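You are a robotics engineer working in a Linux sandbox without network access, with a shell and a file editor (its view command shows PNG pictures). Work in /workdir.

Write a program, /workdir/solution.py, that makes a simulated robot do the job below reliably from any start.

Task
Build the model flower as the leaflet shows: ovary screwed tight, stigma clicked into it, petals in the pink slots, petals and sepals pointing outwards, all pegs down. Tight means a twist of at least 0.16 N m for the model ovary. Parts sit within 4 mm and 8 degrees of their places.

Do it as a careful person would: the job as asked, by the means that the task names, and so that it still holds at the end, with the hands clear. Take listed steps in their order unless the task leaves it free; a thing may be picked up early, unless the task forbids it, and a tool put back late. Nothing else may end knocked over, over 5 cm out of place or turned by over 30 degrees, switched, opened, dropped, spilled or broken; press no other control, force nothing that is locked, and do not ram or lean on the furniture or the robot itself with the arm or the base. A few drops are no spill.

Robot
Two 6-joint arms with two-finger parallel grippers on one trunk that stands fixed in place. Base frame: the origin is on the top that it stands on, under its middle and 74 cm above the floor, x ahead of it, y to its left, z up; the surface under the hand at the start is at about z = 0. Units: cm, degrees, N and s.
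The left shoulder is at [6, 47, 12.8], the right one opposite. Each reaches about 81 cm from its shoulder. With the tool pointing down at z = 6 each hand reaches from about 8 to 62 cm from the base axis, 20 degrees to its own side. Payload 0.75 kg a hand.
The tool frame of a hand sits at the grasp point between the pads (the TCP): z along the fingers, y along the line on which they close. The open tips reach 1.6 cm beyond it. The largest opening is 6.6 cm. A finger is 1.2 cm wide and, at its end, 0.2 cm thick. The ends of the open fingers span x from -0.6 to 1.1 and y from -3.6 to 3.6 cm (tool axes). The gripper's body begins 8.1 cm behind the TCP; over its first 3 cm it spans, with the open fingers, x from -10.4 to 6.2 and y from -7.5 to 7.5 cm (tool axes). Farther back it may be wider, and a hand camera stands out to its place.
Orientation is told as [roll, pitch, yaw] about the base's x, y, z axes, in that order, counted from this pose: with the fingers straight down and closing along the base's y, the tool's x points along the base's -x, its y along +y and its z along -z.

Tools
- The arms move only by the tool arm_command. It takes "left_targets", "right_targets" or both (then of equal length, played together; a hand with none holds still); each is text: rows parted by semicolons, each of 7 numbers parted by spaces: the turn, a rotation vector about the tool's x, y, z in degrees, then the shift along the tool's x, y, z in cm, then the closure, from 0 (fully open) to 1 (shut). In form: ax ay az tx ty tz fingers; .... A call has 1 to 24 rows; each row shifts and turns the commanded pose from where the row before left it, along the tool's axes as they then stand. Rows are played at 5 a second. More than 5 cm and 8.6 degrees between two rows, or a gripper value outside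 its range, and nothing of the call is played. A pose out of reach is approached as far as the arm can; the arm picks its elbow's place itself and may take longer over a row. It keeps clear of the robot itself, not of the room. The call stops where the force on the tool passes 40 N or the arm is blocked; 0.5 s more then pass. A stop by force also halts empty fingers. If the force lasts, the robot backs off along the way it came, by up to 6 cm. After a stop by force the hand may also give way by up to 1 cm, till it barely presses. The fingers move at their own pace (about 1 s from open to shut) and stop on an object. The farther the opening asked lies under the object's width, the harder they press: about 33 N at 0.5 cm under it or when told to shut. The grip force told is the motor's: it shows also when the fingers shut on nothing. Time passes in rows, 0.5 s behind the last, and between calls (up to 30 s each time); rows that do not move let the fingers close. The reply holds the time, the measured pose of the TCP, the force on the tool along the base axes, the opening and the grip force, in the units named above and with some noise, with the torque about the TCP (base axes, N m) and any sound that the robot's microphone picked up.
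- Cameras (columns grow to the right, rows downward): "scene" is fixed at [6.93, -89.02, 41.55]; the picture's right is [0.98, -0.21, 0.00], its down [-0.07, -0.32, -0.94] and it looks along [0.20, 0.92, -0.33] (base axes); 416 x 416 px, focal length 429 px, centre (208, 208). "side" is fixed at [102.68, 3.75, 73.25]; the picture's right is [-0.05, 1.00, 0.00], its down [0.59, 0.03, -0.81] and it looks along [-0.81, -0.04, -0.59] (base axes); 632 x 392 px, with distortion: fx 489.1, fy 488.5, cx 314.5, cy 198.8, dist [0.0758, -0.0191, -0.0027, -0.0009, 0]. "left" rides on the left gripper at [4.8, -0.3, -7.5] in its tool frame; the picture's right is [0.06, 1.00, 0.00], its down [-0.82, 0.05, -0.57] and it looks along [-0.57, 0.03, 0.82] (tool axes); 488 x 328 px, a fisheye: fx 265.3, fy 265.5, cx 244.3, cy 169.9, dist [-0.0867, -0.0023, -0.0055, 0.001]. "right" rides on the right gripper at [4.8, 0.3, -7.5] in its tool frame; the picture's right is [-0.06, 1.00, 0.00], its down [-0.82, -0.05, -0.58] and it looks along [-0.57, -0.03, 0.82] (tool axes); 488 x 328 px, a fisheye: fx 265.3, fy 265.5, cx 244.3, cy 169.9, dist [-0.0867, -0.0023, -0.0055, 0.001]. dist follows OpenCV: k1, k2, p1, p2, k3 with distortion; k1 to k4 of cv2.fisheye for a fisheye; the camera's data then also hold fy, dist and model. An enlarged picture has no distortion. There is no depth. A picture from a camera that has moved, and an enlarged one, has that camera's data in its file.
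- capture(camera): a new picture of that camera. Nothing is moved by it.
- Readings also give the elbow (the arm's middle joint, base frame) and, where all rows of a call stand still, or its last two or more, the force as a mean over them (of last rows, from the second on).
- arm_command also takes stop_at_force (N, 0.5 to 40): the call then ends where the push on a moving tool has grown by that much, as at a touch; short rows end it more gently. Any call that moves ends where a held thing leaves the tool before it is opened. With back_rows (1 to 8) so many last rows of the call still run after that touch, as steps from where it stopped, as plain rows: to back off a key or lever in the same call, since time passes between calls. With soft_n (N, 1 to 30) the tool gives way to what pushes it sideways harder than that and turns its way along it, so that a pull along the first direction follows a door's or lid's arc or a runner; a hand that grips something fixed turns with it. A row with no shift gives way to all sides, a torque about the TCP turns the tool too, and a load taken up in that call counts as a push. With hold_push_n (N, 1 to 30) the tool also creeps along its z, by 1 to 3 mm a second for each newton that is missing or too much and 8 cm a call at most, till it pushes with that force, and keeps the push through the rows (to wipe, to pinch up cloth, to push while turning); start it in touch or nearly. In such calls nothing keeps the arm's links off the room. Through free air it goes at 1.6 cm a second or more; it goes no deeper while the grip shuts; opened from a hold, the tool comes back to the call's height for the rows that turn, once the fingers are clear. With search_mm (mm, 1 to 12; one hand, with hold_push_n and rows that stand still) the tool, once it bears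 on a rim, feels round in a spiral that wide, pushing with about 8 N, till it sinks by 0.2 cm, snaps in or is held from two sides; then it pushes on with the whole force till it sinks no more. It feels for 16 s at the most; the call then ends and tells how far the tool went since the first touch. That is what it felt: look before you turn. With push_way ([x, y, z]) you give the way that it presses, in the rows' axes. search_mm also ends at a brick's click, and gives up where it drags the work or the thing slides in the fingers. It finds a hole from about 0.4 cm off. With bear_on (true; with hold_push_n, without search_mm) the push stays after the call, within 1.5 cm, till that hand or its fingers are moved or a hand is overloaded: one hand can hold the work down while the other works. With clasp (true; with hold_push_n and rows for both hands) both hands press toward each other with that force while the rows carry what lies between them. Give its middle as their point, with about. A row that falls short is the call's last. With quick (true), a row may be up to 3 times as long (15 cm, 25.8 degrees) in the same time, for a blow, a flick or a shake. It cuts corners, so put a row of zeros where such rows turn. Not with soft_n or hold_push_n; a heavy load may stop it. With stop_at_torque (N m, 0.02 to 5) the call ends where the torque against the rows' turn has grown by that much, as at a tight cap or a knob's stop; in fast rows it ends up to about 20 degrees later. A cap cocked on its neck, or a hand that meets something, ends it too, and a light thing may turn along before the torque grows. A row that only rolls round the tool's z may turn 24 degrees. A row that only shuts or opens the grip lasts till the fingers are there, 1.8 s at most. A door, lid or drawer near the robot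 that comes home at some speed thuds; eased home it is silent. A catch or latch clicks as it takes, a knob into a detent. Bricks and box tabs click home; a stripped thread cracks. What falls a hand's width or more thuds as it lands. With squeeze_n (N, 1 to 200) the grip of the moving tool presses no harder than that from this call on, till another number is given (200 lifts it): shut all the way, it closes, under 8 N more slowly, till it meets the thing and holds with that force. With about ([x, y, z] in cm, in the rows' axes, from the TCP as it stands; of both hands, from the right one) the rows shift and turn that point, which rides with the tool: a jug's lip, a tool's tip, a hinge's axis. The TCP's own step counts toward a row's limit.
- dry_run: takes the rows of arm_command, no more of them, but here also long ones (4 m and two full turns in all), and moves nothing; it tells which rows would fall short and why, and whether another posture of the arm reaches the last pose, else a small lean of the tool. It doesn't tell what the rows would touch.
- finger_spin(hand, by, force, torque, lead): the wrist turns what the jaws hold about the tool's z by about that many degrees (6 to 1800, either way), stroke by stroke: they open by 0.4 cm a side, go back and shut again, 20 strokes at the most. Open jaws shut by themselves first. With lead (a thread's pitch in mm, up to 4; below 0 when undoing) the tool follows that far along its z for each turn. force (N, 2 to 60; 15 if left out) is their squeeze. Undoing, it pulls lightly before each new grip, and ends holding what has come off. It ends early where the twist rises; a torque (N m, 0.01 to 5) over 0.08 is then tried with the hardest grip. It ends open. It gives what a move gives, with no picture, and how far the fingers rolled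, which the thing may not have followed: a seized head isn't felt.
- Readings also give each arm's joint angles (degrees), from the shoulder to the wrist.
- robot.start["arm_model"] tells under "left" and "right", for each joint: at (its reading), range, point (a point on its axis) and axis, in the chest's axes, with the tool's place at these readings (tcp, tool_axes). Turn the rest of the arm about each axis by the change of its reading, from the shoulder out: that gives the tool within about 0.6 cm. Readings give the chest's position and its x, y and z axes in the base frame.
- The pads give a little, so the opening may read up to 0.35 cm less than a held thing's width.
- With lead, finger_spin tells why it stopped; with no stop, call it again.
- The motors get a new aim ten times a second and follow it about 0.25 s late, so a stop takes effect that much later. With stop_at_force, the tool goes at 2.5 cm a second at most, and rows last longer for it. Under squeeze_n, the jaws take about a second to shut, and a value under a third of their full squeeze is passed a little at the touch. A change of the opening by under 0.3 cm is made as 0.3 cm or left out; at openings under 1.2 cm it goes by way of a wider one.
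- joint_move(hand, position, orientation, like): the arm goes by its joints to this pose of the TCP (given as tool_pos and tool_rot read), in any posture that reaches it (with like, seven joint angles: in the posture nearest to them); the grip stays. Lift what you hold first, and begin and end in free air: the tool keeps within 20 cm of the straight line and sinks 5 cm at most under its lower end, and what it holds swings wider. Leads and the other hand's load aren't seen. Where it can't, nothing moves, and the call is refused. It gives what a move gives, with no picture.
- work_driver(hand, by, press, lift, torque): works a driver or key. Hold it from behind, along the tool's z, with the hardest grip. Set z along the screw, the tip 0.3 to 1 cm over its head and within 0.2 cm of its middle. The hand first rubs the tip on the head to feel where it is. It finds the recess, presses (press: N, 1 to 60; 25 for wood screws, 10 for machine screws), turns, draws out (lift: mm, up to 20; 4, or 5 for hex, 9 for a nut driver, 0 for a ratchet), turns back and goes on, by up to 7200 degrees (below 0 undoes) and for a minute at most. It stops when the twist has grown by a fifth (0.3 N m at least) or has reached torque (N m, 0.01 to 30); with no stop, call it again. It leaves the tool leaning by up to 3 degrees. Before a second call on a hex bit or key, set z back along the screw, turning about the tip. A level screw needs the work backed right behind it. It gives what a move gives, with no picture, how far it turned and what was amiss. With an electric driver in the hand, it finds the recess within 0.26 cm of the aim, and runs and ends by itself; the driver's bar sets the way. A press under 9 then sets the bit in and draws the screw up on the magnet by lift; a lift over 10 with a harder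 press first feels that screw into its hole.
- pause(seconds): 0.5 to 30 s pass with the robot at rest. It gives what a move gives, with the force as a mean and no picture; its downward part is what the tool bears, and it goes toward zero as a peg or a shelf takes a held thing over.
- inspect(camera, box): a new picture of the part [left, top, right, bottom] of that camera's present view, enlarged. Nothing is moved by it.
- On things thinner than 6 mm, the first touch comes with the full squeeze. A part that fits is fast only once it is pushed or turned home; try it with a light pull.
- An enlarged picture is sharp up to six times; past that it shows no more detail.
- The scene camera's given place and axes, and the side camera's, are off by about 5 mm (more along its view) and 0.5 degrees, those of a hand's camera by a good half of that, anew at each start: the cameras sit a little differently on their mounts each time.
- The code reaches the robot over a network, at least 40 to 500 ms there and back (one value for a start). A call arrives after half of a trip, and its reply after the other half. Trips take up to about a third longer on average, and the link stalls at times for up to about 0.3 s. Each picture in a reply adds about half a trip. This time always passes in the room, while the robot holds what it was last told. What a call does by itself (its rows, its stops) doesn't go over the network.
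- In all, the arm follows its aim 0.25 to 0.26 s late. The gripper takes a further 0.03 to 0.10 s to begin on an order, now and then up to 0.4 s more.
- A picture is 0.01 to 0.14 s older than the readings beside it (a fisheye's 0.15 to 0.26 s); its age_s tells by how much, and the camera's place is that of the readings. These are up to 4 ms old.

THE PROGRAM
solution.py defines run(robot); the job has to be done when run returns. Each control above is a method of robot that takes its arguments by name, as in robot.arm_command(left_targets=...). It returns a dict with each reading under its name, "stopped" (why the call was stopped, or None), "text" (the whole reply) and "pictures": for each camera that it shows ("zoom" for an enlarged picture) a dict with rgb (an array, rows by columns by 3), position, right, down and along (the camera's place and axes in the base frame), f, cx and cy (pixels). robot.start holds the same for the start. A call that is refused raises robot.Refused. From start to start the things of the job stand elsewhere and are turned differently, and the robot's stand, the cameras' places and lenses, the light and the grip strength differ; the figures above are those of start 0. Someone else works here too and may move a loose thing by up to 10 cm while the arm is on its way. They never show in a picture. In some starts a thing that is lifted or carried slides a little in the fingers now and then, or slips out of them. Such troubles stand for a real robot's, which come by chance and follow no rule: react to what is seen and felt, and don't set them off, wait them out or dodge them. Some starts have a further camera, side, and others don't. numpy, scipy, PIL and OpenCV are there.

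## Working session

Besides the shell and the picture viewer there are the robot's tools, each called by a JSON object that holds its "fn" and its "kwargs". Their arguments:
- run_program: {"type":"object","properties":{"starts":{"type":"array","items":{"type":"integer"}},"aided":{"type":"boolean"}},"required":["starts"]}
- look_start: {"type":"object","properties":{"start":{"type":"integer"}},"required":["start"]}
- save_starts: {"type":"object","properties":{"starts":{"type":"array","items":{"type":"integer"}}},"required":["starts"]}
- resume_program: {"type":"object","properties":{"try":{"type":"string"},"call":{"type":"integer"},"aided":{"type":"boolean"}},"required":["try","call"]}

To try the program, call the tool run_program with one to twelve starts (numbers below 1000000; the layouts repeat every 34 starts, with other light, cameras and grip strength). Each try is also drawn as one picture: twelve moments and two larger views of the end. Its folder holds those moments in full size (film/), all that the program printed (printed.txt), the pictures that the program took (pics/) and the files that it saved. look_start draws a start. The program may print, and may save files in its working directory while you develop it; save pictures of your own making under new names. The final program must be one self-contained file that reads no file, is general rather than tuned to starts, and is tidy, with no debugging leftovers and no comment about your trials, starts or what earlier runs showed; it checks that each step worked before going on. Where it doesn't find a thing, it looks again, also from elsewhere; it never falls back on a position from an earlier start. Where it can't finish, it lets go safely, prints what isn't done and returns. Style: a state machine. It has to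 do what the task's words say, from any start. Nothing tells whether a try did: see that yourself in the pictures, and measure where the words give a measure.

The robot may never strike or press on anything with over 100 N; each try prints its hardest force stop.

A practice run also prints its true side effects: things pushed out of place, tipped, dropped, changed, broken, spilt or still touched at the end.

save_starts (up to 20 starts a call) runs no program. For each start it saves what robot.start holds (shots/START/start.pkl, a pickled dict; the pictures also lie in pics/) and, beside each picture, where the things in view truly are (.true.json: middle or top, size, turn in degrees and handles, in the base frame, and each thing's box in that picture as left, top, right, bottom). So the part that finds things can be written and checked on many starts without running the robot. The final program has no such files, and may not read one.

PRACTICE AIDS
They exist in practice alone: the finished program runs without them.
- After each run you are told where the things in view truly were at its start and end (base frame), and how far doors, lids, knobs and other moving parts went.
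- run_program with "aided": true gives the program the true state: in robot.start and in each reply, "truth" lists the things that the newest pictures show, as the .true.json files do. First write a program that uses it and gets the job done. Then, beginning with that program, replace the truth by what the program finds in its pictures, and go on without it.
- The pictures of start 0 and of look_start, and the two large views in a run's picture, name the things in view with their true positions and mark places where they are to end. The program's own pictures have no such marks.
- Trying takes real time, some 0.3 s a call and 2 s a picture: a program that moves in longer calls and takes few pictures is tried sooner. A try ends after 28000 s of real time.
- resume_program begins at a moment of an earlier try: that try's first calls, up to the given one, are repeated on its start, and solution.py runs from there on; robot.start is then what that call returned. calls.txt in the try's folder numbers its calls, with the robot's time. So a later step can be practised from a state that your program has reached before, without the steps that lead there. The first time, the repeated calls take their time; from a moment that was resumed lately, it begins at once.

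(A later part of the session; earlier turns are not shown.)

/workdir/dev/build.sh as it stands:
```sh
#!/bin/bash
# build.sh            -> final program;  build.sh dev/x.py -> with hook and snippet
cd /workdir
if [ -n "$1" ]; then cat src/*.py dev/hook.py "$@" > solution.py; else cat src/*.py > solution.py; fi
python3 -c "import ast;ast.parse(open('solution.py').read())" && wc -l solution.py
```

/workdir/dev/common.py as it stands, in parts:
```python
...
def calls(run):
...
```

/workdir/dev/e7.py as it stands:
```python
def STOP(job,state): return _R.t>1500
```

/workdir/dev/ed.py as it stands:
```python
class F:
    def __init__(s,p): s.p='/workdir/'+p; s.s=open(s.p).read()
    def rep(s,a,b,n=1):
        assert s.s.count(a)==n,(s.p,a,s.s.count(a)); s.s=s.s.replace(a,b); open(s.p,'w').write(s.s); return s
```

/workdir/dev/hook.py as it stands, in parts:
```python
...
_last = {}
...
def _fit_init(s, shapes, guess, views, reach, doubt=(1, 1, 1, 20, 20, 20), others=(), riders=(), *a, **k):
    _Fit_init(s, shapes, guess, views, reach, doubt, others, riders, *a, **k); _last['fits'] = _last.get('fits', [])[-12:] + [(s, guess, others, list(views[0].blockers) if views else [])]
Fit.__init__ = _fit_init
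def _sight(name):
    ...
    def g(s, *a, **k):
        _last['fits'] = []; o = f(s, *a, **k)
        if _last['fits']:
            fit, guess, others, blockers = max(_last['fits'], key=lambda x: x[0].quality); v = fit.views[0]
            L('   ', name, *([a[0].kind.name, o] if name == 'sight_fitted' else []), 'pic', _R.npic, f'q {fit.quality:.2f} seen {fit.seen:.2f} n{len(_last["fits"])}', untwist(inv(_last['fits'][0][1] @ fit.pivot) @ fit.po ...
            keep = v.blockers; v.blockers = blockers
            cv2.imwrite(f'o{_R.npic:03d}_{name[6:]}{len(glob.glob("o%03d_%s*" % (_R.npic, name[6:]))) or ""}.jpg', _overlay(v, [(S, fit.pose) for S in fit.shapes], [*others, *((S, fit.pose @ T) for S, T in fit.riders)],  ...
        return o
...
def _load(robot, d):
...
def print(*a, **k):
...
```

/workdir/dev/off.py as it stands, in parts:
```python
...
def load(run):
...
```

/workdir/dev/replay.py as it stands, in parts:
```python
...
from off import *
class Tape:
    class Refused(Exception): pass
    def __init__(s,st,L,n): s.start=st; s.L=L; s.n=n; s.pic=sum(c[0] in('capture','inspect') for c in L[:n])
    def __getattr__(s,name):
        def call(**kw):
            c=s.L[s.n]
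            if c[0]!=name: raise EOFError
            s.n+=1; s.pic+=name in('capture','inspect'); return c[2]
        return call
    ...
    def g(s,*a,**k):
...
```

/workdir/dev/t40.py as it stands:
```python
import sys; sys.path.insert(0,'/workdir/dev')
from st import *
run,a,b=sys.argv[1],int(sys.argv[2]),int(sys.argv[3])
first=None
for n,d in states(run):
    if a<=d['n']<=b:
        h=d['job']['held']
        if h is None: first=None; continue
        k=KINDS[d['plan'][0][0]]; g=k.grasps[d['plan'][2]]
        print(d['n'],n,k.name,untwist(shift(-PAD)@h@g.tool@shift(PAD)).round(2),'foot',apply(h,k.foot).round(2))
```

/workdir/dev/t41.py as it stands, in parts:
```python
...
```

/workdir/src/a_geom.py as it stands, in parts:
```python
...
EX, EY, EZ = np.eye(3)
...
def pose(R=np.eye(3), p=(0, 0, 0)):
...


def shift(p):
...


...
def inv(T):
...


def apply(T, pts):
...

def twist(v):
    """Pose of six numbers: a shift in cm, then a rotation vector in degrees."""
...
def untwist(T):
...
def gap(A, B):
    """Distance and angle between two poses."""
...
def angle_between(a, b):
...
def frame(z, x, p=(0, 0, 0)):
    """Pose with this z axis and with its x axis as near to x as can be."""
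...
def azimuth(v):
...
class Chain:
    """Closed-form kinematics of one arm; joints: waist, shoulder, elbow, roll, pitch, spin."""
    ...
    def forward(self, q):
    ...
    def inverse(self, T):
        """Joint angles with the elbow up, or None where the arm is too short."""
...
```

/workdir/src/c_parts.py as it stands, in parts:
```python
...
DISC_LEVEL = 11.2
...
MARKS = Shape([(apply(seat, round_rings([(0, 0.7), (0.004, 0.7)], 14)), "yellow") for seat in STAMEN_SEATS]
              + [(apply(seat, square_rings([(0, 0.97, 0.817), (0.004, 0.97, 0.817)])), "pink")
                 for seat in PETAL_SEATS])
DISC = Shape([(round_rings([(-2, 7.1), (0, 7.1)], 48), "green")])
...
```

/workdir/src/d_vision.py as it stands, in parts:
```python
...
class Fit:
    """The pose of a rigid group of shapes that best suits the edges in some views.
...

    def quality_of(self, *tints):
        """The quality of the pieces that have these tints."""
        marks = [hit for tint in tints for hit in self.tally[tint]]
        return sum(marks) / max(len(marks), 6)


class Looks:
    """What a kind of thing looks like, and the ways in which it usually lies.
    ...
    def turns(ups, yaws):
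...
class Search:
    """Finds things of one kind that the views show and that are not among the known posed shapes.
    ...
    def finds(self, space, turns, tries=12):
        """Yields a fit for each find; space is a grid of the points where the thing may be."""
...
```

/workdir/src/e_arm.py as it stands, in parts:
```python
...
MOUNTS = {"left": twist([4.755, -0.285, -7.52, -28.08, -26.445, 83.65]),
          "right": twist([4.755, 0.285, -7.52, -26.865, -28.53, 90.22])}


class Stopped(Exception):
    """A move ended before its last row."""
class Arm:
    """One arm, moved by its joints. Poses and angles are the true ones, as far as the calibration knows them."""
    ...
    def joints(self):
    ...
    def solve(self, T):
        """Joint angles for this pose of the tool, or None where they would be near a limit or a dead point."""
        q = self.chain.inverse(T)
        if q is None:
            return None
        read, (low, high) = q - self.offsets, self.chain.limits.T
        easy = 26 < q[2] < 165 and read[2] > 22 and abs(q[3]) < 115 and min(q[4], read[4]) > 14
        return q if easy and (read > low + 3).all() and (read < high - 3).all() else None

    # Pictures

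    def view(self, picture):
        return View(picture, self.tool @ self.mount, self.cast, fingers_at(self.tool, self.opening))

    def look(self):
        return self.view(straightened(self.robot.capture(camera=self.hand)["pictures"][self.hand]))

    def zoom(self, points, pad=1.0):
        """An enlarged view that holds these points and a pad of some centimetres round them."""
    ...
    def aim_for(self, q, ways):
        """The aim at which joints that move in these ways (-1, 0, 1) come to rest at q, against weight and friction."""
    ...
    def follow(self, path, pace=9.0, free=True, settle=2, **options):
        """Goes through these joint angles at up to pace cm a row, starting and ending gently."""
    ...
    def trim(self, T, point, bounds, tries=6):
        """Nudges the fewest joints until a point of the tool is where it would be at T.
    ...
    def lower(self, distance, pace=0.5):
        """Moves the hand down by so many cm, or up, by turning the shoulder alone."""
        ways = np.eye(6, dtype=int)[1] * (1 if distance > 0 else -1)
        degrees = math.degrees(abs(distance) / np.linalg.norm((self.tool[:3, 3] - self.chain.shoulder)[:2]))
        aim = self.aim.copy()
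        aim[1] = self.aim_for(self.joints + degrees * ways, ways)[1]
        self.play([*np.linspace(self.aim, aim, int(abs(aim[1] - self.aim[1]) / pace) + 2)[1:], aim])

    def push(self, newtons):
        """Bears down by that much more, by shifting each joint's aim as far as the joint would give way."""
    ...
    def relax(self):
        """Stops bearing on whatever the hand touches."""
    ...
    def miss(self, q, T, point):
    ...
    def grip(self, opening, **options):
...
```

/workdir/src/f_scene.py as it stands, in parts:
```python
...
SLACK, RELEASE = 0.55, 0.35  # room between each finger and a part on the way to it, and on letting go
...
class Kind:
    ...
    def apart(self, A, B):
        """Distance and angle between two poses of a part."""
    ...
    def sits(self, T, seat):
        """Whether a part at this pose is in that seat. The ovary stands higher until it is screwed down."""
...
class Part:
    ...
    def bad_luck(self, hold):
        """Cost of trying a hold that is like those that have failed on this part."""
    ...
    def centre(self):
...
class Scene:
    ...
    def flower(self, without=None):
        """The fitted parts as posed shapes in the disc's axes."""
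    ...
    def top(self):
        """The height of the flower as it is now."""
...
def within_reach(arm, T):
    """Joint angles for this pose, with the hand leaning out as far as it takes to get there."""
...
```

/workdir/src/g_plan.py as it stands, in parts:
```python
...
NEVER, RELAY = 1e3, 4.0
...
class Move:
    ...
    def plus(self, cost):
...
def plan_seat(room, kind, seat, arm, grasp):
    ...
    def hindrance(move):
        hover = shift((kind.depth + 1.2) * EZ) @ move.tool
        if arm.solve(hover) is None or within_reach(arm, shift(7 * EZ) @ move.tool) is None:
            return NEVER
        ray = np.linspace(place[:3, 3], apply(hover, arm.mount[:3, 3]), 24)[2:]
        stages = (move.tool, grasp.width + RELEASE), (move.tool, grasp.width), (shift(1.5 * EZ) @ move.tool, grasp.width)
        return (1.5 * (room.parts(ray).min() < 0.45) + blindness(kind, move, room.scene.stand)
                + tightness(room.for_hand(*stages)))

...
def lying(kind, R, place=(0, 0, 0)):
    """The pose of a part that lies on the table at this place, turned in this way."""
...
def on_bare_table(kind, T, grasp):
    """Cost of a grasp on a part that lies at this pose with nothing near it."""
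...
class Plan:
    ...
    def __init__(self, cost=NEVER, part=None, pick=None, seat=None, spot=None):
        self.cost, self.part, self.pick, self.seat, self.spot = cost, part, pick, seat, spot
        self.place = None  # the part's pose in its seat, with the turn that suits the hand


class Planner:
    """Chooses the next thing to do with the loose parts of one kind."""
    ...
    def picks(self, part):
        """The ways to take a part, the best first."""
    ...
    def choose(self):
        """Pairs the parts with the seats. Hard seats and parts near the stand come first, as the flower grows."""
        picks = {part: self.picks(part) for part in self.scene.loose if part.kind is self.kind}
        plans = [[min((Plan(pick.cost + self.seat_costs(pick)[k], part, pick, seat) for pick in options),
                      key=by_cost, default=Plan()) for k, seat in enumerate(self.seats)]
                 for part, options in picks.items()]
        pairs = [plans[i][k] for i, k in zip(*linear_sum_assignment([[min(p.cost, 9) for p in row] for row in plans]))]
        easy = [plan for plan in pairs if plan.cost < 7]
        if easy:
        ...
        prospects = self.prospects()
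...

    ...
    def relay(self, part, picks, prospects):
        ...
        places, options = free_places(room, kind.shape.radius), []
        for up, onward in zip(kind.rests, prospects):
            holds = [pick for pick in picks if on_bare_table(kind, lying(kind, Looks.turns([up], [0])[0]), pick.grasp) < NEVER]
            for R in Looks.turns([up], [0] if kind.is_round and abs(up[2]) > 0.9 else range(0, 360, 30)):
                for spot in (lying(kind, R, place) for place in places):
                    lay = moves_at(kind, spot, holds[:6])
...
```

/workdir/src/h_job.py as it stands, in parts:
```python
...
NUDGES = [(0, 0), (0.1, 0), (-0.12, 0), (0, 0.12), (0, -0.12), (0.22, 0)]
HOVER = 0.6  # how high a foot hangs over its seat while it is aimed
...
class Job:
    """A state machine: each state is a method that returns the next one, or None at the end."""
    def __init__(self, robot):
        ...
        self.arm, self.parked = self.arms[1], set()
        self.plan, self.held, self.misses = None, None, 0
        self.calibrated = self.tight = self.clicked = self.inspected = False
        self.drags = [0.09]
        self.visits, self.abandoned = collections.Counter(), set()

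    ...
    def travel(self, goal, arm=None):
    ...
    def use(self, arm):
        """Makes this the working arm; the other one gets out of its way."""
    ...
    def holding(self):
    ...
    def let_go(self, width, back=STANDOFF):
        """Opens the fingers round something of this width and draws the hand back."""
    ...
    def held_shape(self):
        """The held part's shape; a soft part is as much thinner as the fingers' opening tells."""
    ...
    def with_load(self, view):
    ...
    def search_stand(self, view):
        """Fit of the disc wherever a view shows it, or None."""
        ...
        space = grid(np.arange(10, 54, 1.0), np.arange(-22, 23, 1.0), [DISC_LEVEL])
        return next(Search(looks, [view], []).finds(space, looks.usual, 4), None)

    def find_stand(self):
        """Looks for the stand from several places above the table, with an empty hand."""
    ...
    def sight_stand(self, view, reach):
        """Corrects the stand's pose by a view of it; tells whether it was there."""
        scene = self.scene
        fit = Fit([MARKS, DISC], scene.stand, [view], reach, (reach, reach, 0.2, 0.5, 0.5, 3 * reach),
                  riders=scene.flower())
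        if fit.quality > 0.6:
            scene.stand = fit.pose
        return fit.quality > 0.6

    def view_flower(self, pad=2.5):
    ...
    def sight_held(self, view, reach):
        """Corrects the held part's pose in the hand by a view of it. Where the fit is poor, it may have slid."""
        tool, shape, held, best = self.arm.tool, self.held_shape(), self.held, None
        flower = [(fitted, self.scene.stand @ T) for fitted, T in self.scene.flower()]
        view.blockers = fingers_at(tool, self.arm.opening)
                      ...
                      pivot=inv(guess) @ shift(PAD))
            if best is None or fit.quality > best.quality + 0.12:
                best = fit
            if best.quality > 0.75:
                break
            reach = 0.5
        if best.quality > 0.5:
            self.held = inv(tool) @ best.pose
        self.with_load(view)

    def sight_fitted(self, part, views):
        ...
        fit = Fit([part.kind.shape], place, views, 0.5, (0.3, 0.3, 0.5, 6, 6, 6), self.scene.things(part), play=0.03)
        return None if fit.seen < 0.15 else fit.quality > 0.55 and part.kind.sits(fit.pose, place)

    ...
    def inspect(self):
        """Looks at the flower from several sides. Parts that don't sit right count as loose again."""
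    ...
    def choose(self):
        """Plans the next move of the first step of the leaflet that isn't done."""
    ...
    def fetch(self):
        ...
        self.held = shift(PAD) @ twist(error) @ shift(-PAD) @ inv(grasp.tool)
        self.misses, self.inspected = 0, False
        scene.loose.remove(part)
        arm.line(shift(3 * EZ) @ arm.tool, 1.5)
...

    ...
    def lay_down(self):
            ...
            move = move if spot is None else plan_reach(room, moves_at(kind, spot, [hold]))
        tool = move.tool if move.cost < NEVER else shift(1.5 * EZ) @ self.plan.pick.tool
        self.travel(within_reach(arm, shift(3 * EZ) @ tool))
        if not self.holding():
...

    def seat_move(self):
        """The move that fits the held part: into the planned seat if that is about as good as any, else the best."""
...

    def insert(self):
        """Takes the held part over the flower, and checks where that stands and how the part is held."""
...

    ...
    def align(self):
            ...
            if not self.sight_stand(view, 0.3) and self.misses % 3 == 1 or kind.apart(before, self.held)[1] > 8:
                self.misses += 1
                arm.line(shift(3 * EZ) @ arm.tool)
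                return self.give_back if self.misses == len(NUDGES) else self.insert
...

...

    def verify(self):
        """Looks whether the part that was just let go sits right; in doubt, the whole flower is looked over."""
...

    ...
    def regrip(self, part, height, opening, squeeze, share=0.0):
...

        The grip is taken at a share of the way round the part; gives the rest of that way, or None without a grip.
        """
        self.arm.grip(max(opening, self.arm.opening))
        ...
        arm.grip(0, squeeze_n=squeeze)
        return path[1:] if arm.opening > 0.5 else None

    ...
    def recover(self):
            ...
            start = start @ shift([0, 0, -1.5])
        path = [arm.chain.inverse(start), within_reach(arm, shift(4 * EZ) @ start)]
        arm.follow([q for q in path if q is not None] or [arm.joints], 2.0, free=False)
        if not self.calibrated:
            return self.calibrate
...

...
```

```bash
cd /workdir && cp -r src /tmp/src_026 && python - <<'E'
import sys; sys.path.insert(0,'dev')
from ed import F
f=F('src/d_vision.py')
f.rep('''    def quality_of(self, *tints):
        """The quality of the pieces that have these tints."""
        marks = [hit for tint in tints for hit in self.tally[tint]]
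        return sum(marks) / max(len(marks), 6)
''','''    def trust(self, *tints):
        """The quality of the whole or of the pieces with these tints, whichever is less."""
        hits = [hit for tint in tints for hit in self.tally[tint]]
        return min(self.quality, sum(hits) / max(len(hits), 20))
''')
f=F('src/e_arm.py')
f.rep('''          "right": twist([4.755, 0.285, -7.52, -26.865, -28.53, 90.22])}
''','''          "right": twist([4.755, 0.285, -7.52, -26.865, -28.53, 90.22])}
WAIST, SHOULDER = np.eye(6, dtype=int)[:2]
''')
f.rep('''    # Pictures
''','''    def lifted(self, q, rise):
        """Joint angles that take the hand up from q by so many cm, by turning the shoulder alone."""
        span = np.linalg.norm((self.chain.forward(q)[:3, 3] - self.chain.shoulder)[:2])
        return q - math.degrees(rise / span) * SHOULDER

    # Pictures
''')
f.rep('''        ways = np.eye(6, dtype=int)[1] * (1 if distance > 0 else -1)
        degrees = math.degrees(abs(distance) / np.linalg.norm((self.tool[:3, 3] - self.chain.shoulder)[:2]))
        aim = self.aim.copy()
        aim[1] = self.aim_for(self.joints + degrees * ways, ways)[1]
''','''        aim = self.aim.copy()
        aim[1] = self.aim_for(self.lifted(self.joints, -distance), SHOULDER * (1 if distance > 0 else -1))[1]
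''')
f=F('src/g_plan.py')
f.rep('''        hover = shift((kind.depth + 1.2) * EZ) @ move.tool
        if arm.solve(hover) is None or within_reach(arm, shift(7 * EZ) @ move.tool) is None:
            return NEVER
        ray = np.linspace(place[:3, 3], apply(hover, arm.mount[:3, 3]), 24)[2:]
        stages = (move.tool, grasp.width + RELEASE), (move.tool, grasp.width), (shift(1.5 * EZ) @ move.tool, grasp.width)
''','''        way = [arm.chain.forward(arm.lifted(arm.solve(move.tool), rise)) for rise in (0, 1.4, 2.8)]
        ray = np.linspace(place[:3, 3], apply(way[-1], arm.mount[:3, 3]), 24)[2:]
        stages = (move.tool, grasp.width + RELEASE), *((tool, grasp.width) for tool in way)
''')
f.rep('''        self.place = None  # the part's pose in its seat, with the turn that suits the hand
''','''        self.place = None  # the part's pose in its seat, with the turn that suits the hand
        self.approaches = self.misses = 0
''')
f.rep('''        for up, onward in zip(kind.rests, prospects):
            holds = [pick for pick in picks if on_bare_table(kind, lying(kind, Looks.turns([up], [0])[0]), pick.grasp) < NEVER]
''','''        for up, onward in zip(kind.rests, prospects):
            rest, onward = lying(kind, Looks.turns([up], [0])[0]), [hold.plus(part.bad_luck(hold)) for hold in onward]
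            holds = [pick for pick in picks if on_bare_table(kind, rest, pick.grasp) < NEVER]
''')
f=F('src/h_job.py')
f.rep('''        self.plan, self.held, self.misses = None, None, 0
''','''        self.plan = self.held = None
''')
f.rep('''        self.misses, self.inspected = 0, False
''','''        self.inspected = False
''')
f.rep('''        fit = Fit([MARKS, DISC], scene.stand, [view], reach, (reach, reach, 0.2, 0.5, 0.5, 3 * reach),
                  riders=scene.flower())
        if fit.quality > 0.6:
            scene.stand = fit.pose
        return fit.quality > 0.6
''','''        doubt = reach, reach, 0.2, 0.5, 0.5, 3 * reach
        fit = Fit([MARKS, DISC], scene.stand, [view], reach, doubt, riders=scene.flower())
        if fit.trust(*MARKS.tints) <= 0.5:
            fit = self.search_stand(view)
        if fit:
            scene.stand = fit.pose
        return fit is not None
''')
f.rep('''        return next(Search(looks, [view], []).finds(space, looks.usual, 4), None)
''','''        finds = Search(looks, [view], []).finds(space, looks.usual, 4)
        return next((fit for fit in finds if fit.trust(*MARKS.tints) > 0.6), None)
''')
f.rep('''        """Corrects the stand's pose by a view of it; tells whether it was there."""''','''        """Corrects the stand's pose by a view; tells whether that shows it."""''')
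f.rep('''        """Corrects the held part's pose in the hand by a view of it. Where the fit is poor, it may have slid."""
        tool, shape, held, best = self.arm.tool, self.held_shape(), self.held, None
''','''        """Corrects the pose of the held part, which may have slid; tells whether the view shows it down to its foot."""
        tool, shape, held, best = self.arm.tool, self.held_shape(), self.held, 0.48
''')
f.rep('''            if best is None or fit.quality > best.quality + 0.12:
                best = fit
            if best.quality > 0.75:
                break
            reach = 0.5
        if best.quality > 0.5:
            self.held = inv(tool) @ best.pose
        self.with_load(view)
''','''            if fit.trust(shape.tints[0]) > best + 0.12:
                best, self.held = fit.trust(shape.tints[0]), inv(tool) @ fit.pose
            if best > 0.75:
                break
            reach = 0.5
        self.with_load(view)
        return self.held is not held
''')
f.rep('''        return None if fit.seen < 0.15 else fit.quality > 0.55 and part.kind.sits(fit.pose, place)''','''        return None if fit.seen < 0.15 else bool(fit.quality > 0.55 and part.kind.sits(fit.pose, place))''')
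s=f.s; a=s.index('    def insert(self):'); b=s.index('    def verify(self):')
f.rep(s[a:b],'''    def above(self, q):
        """Joint angles that lift the held part from where it is at q to above the flower."""
        lowest = apply(self.arm.chain.forward(q) @ self.held, self.plan.part.kind.coarse)[:, 2].min()
        return self.arm.lifted(q, self.scene.top() + 1.8 - lowest)

    def has_shifted(self, stand, held):
        """Whether the stand or the held part is too far from this pose for the planned move."""
        return ((np.array(gap(stand, self.scene.stand)) > (1.2, 8)).any()
                or (self.plan.part.kind.apart(held, self.held) > (0.6, 7)).any())

    def insert(self):
        """Takes the held part over the flower, and checks where that stands and how the part is held."""
        scene, plan, arm = self.scene, self.plan, self.plan.pick.arm
        self.use(arm)
        move, stand, held = self.seat_move(), scene.stand, self.held
        plan.approaches += 1
        if move.cost >= NEVER or plan.misses >= len(NUDGES) or plan.approaches > 12:
            return self.give_back
        hover, held_seen, stand_seen = self.above(arm.solve(move.tool)), False, False
        for swing in (0, 7, -7):
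            self.travel(hover + swing * WAIST)
            if not self.holding():
                return self.lost
            view = self.view_flower()
            held_seen |= self.sight_held(view, 0.25)
            stand_seen |= self.sight_stand(view, 0.7)
            if held_seen and stand_seen:
                break
        if not (held_seen and (stand_seen or self.find_stand())):
            return self.give_back
        if self.has_shifted(stand, held):
            return self.insert
        if not stand_seen:
            self.use(arm)
            self.travel(hover)
        plan.place = scene.stand @ inv(stand) @ move.tool @ held
        return self.align

    def give_back(self):
        """The part can't be fitted as it is held, so it is laid down to be taken anew."""
        self.use(self.plan.pick.arm)
        self.plan.part.failures.append(self.plan.pick)
        self.plan.seat = self.plan.spot = None
        return self.lay_down

    def entry(self):
        """Joint angles with the held part's foot just above its seat.

        From there the shoulder alone takes the part straight down, without jerks from other joints.
        """
        arm, kind = self.arm, self.plan.part.kind
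        place = self.scene.stand @ self.plan.seat
        if kind.is_round:
            place = frame(place[:3, 2], self.plan.place[:3, 0], place[:3, 3])
        tool, (ahead, aside) = place @ inv(self.held), NUDGES[self.plan.misses]
        nudge = ahead * np.cross(EZ, tool[:3, 1]) + aside * tool[:3, 1]
        middle = arm.chain.inverse(shift(0.7 * kind.depth * EZ + nudge) @ tool)
        if middle is None:
            raise Stopped("out of reach")
        return arm.lifted(middle, 0.3 * kind.depth + HOVER)

    def align(self):
        """Brings the part's foot right over its seat by what the hand's camera sees."""
        scene, arm, kind = self.scene, self.arm, self.plan.part.kind
        stand, held, entry = scene.stand, self.held, self.entry()
        arm.follow([self.above(entry), arm.lifted(entry, 0.4)], 3.0)
        for _ in range(4):
            if not self.holding():
                return self.lost
            points = np.vstack([apply(scene.stand, MARKS.vertices), apply(arm.tool @ self.held, kind.coarse)])
            view = arm.zoom(points, 1.2)
            self.sight_held(view, 0.25)
            self.sight_stand(view, 0.3)
            if self.has_shifted(stand, held):
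                return self.withdraw
            goal, foot = arm.chain.forward(self.entry()), apply(self.held, kind.foot)
            away = np.linalg.norm(arm.miss(arm.joints, goal, foot)[:2])
            if arm.trim(goal, foot, (0.08, 0.3, 1.8)) and away < 0.5:
                break
        return self.seat

    def withdraw(self):
        """Lifts the held part clear of the flower, for a new approach."""
        self.arm.follow([self.above(self.arm.joints)], 2.0, False)
        return self.insert

    def seat(self):
        """Lowers the part and bears on it lightly. It is in its seat if it stops at the seat's depth."""
        scene, arm, part, kind = self.scene, self.arm, self.plan.part, self.plan.part.kind

        def height():
            return apply(inv(scene.stand) @ arm.tool @ self.held, kind.foot)[2] - apply(self.plan.seat, kind.foot)[2]

        arm.heard = ""
        arm.lower(height() + 0.45)
        if height() < kind.depth - 0.3:
            arm.push(3)
            arm.relax()
        print(kind.name, "seated", round(height(), 2))
        if not -0.45 < height() < 0.7:
            self.plan.misses += 1
            return self.withdraw
        part.pose = self.plan.seat
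        scene.fitted.append(part)
        self.tight &= kind.name != "ovary"
        self.clicked &= kind.name != "stigma"
        self.let_go(self.plan.pick.grasp.width)
        return self.verify

''')
f.rep('''        The grip is taken at a share of the way round the part; gives the rest of that way, or None without a grip.
''','''        The grip is taken at a share of the way round the part. Gives the rest of that way, or None without a grip;
        it runs a little lower, so that the hand follows a thread and doesn't lift the stand.
''')
f.rep('''        return path[1:] if arm.opening > 0.5 else None''','''        return [arm.lifted(q, -0.35) for q in path[1:]] if arm.opening > 0.5 else None''')
f.rep('''        path = [arm.chain.inverse(start), within_reach(arm, shift(4 * EZ) @ start)]
        arm.follow([q for q in path if q is not None] or [arm.joints], 2.0, free=False)
''','''        path = [q for q in (arm.chain.inverse(start), arm.solve(shift(4 * EZ) @ start)) if q is not None]
        arm.follow(path if len(path) == 2 else [*path, arm.lifted(arm.joints, 4)], 2.0, free=False)
''')
f.rep('''        self.misses += 1
        return self.carry if self.misses < len(NUDGES) else self.give_back''','''        self.plan.misses += 1
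        return self.carry''')
E
grep -n "misses" src/*.py dev/hook.py; python - <<'E'
import sys; sys.path.insert(0,'/workdir/dev')
from st import *
st,L=calls('026_start65'); print(Chain('right',st).limits)
E
cat dev/lg.sh
```

```text
src/g_plan.py:152:        self.approaches = self.misses = 0
src/h_job.py:403:        if move.cost >= NEVER or plan.misses >= len(NUDGES) or plan.approaches > 12:
src/h_job.py:441:        tool, (ahead, aside) = place @ inv(self.held), NUDGES[self.plan.misses]
src/h_job.py:487:            self.plan.misses += 1
src/h_job.py:594:        self.plan.misses += 1
dev/hook.py:71:    job = Job.__new__(Job); job.robot = robot; job.arms = []; job.__dict__.update(misses=0, tight=True, clicked=False, inspected=False, drags=[.09])
[[-175.  175.]
 [-104.   70.]
 [   2.  178.]
 [-175.  175.]
 [-105.  126.]
 [-175.  175.]]
#!/bin/bash
# compact log: one line per part
grep -v "trim\|sight_\|opening\|twist\|push \[" /workdir/runs/$1/log.txt | awk '{ if ($3 ~ /^(CHOOSE|CARRY|INSERT|ALIGN|SEAT|VERIFY|SCREW|LAY_DOWN)$/) printf "%s ", substr($3,1,2); else if ($3=="FETCH"||$3 ~ /^[A-Z_]+$/) printf "\n%s ", $0; else { $1="";$2=""; printf "{%s} ", $0 } } END {print ""}' | cut -c1-${2:-330}
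```

```bash
cd /workdir && python - <<'E'
import sys; sys.path.insert(0,'dev')
from ed import F
f=F('src/h_job.py')
f.rep('''        tool = move.tool if move.cost < NEVER else shift(1.5 * EZ) @ self.plan.pick.tool
''','''        self.plan.approaches += 1
        tool = move.tool if move.cost < NEVER and self.plan.approaches < 3 else shift(0.8 * EZ) @ self.plan.pick.tool
''')
f.rep('''        self.plan.seat = self.plan.spot = None
''','''        self.plan.seat, self.plan.spot, self.plan.approaches = None, None, 0
''')
f=F('dev/hook.py')
f.rep("job.__dict__.update(misses=0, tight","job.__dict__.update(tight")
f.rep("key=lambda x: x[0].quality); v = fit.views[0]","key=lambda x: x[0].trust(*(MARKS.tints if name == 'sight_stand' else x[0].shapes[0].tints[:1]))); v = fit.views[0]")
f.rep("""*([a[0].kind.name, o] if name == 'sight_fitted' else []), 'pic', _R.npic, f'q {fit.quality:.2f} seen {fit.seen:.2f} n{len(_last["fits"])}', untwist(inv(_last['fits'][0][1] @ fit.pivot) @ fit.pose @ fit.pivot))""",
"""*([a[0].kind.name, o] if name == 'sight_fitted' else [] if name == 'sight_part' else [o]), 'pic', _R.npic, f'q {fit.quality:.2f} t {fit.trust(*(MARKS.tints if name == "sight_stand" else fit.shapes[0].tints[:1])):.2f} seen {fit.seen:.2f} n{len(_last["fits"])}', untwist(inv(_last['fits'][0][1] @ fit.pivot) @ fit.pose @ fit.pivot))""")
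f.rep("_last.get('fits', [])[-12:]","_last.get('fits', [])[-40:]")
f=F('dev/lg.sh')
f.rep("SCREW|LAY_DOWN","SCREW|LAY_DOWN|WITHDRAW")
f=F('dev/replay.py')
s=f.s; a=s.index('class Tape'); b=s.index('fits=[]')
open('/workdir/dev/off.py','a').write(s[a:b]+'''def taped(run,n,name=None):
    S,st,L=load(run); name,d=[s for s in S if s[1]['n']<=n and (name is None or s[0]==name)][-1]
    j=_load(Tape(st,L,d['n']),d)
    for a in j.arms: a.reply=next(c[2] for c in L[:d['n']][::-1] if isinstance(c[2],dict) and 'left_tool_pos' in c[2] and c[0] not in('capture','inspect'))
    return j
def gname(g): return f"{azimuth(g.tool[:3,1])-90:.0f}/{angle_between(g.tool[:3,2],-EZ):.0f}"
''')
E
grep -n INSPECT runs/026_start3[57]/log.txt | head; cat > dev/t44.py <<'E'
from off import *
for a in sys.argv[1:]:
    run,n=a.split(':'); j=taped(run,int(n),'inspect'); j.inspect(); sc=j.scene
    print(run,collections.Counter(p.kind.name for p in sc.fitted),[(p.kind.name,(p.centre-sc.stand[:3,3]).round(1),p.pose[:3,2].round(2)) for p in sc.loose if p.centre[2]>9])
    for p in sc.loose:
        if p.centre[2]>9:
            P=Planner(sc,p.kind); k=P.picks(p); print([(m.arm.hand,gname(m.grasp),round(m.cost,1)) for m in k[:6]]); pl=P.choose(); print(pl and (pl.cost,pl.part is p,pl.seat is None))
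E
```

```text
runs/026_start35/log.txt:399:[437 704] INSPECT
runs/026_start35/log.txt:476:[501 809] INSPECT
runs/026_start37/log.txt:523:[616 914] INSPECT
runs/026_start37/log.txt:722:[882 1315] INSPECT
```

```bash
cd /workdir/dev; time python t44.py 026_start65:371 026_start35:437 026_start37:616 2>&1 | tail -n 20
```

```text
026_start65 Counter({'sepal': 5, 'petal': 5, 'ovary': 1}) [('stigma', array([-3.2,  0.1,  0.9]), array([0.28, 0.96, 0.04]))]
[('left', '0/75', np.float64(10.9)), ('left', '0/60', np.float64(11.1)), ('left', '0/90', np.float64(11.1)), ('right', '0/90', np.float64(11.1)), ('left', '0/75', np.float64(11.2)), ('left', '0/90', np.float64(11.3))]
(np.float64(17.415675564123475), True, True)
026_start35 Counter({'sepal': 5, 'petal': 5, 'stamen': 2, 'ovary': 1, 'stigma': 1}) [('stamen', array([-0.2, -3.6,  0.7]), array([-0.98, -0.22,  0.04]))]
[('right', '0/75', np.float64(14.0)), ('left', '0/50', np.float64(14.1)), ('right', '0/50', np.float64(14.1)), ('right', '0/90', np.float64(14.3)), ('right', '0/75', np.float64(14.4)), ('left', '0/75', np.float64(14.5))]
(np.float64(0.04239787244338418), False, False)
026_start37 Counter({'sepal': 5, 'petal': 5, 'stamen': 2, 'ovary': 1, 'stigma': 1}) [('stamen', array([-1.5, -2.5,  0.7]), array([ 0.31, -0.95,  0.03]))]
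[('right', '0/50', np.float64(14.0)), ('right', '0/75', np.float64(14.0)), ('right', '0/60', np.float64(14.1)), ('right', '0/75', np.float64(14.3)), ('left', '0/90', np.float64(14.3)), ('right', '0/90', np.float64(14.3))]
(np.float64(6.404622543584237), False, False)
real	0m20.264s
user	0m19.104s
sys	0m1.027s
```

```bash
cd /workdir && python - <<'E'
import sys; sys.path.insert(0,'dev')
from ed import F
f=F('src/g_plan.py')
f.rep('''        """Pairs the parts with the seats. Hard seats and parts near the stand come first, as the flower grows."""
        picks = {part: self.picks(part) for part in self.scene.loose if part.kind is self.kind}
''','''        """Pairs the parts with the seats. Hard seats and parts on or near the stand come first, as the flower grows."""
        picks = {part: self.picks(part) for part in self.scene.loose if part.kind is self.kind}
        picks = {part: options for part, options in picks.items() if options and part.centre[2] > DISC_LEVEL} or picks
''')
f.rep('''        pairs = [plans[i][k] for i, k in zip(*linear_sum_assignment([[min(p.cost, 9) for p in row] for row in plans]))]
''','''        costs = np.array([[plan.cost for plan in row] for row in plans])
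        pairs = [plans[i][k] for i, k in zip(*linear_sum_assignment(np.minimum(costs, 9 + costs / NEVER)))]
''')
E
cd dev; export OMP_NUM_THREADS=1; (python t19.py $(seq -s, 0 16) > /tmp/p1.txt 2>&1 &  python t19.py $(seq -s, 17 33) > /tmp/p2.txt 2>&1; wait); head -c 600 t19.py; cat /tmp/p1.txt /tmp/p2.txt | cut -c1-200 | head -50
```

```text
from common import *
from multiprocessing import Pool
SC=pickle.load(open('dev/scenes2.pkl','rb'))
def gname(g): return f"{azimuth(g.tool[:3,1])-90:.0f}/{-math.degrees(math.atan2(np.cross(g.tool[:3,1],EZ)@g.tool[:3,2],-g.tool[2,2])):.0f}"
def make(k):
    P,L,boards,loose,st=SC[k]
    arms=[Arm(Still(st),h) for h in HANDS]; sc=Scene(arms); sc.stand,sc.leaflet,sc.boards=P,L,boards
    sc.loose=[Part(KINDS[n],sc.settled(KINDS[n],T)) for n,T in loose]; return sc
def dry(k):
    sc=make(k); t0=time.time(); out=f"{k} {[round(np.linalg.norm((sc.stand[:3,3]-a.chain.shoulder)[:2])) for a in sc.arms]}"Traceback (most recent call last):
  File "/workdir/dev/t19.py", line 3, in <module>
    SC=pickle.load(open('dev/scenes2.pkl','rb'))
                   ~~~~^^^^^^^^^^^^^^^^^^^^^^^^
FileNotFoundError: [Errno 2] No such file or directory: 'dev/scenes2.pkl'
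Traceback (most recent call last):
  File "/workdir/dev/t19.py", line 3, in <module>
    SC=pickle.load(open('dev/scenes2.pkl','rb'))
                   ~~~~^^^^^^^^^^^^^^^^^^^^^^^^
FileNotFoundError: [Errno 2] No such file or directory: 'dev/scenes2.pkl'
```

```bash
cd /workdir; export OMP_NUM_THREADS=1; time python dev/t19.py > /tmp/p1.txt 2>&1; cat /tmp/p1.txt | cut -c1-170 | head -40; dev/build.sh dev/e7.py; python -c "import solution"
```

```text
0 [62, 54] | ova l0/-60:2.7 | pet l0/-30:2.6 l0/-10:4.5R l-180/10:4.8R | sti r0/-90:8.3R (11s)
1 [55, 56] | ova l0/-105:7.1R | sep r-180/20:4.1 r-90/50:5.0 (8s)
2 [51, 53] | sep r-90/-50:2.8 | sti r0/50:4.3 (10s)
3 [48, 59] | ova l0/50:5.5 | sep r90/50:4.9 | sta r0/50:3.0 r0/-60:11.5R l0/50:3.9 (9s)
4 [56, 52] | ova l0/90:6.9R (10s)
5 [53, 52] | ova l0/50:2.9 (9s)
6 [54, 50] | sep r90/120:14.8R r90/50:6.6 NONE[(([ 24., -17.,   2.]), ([ 0.2, -1. , -0. ]))] (10s)
7 [54, 49] | ova l0/50:4.5 (10s)
8 [57, 53] | pet l0/-30:3.0 (7s)
9 [58, 54] | ova l0/90:7.2R | sti r0/105:7.6R (8s)
10 [52, 52] (9s)
11 [51, 54] (9s)
12 [52, 51] (9s)
13 [50, 54] | ova l0/105:7.2R (10s)
14 [55, 55] (8s)
15 [55, 49] | sti r0/-90:7.4R (11s)
16 [46, 58] | ova l0/-60:4.7 | sti r0/50:2.9 | sta r0/50:5.1 r0/40:4.2 (7s)
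17 [54, 54] | ova l0/50:2.6 (6s)
18 [56, 53] | pet l0/-40:4.4 (7s)
19 [54, 55] | sti r0/50:4.5 (10s)
20 [56, 55] (8s)
21 [51, 50] (11s)
22 [48, 56] | ova l0/-60:3.3 (8s)
23 [59, 53] | ova l0/-90:6.9R | pet l0/-10:4.6R (8s)
24 [50, 53] | ova l0/-60:4.5 | pet l0/-60:6.9R | sti r0/90:7.3R (10s)
25 [50, 59] | sta r0/50:2.6 r0/50:11.5R l0/50:3.9 (7s)
26 [49, 53] | ova l0/75:7.3R | sep r-180/20:4.1 r-90/90:11.1R l-90/50:5.5 (11s)
27 [57, 55] (9s)
28 [52, 54] | sep r-90/160:18.9R r90/-140:13.9R r-90/50:5.5 (9s)
29 [56, 51] (8s)
30 [53, 53] (8s)
31 [56, 52] | ova l0/50:3.8 | sti r0/105:19.1R r0/50:2.5 (9s)
32 [62, 49] | sep r-180/20:3.8 | pet l0/-40:4.9 l0/-30:2.9 (8s)
33 [50, 61] | ova l0/-90:6.9R | sti r0/105:7.5R | sta r0/40:3.7 r0/50:11.4R l0/50:3.9 (8s)
2149 solution.py
real	2m33.170s
user	5m1.065s
sys	0m0.464s
```

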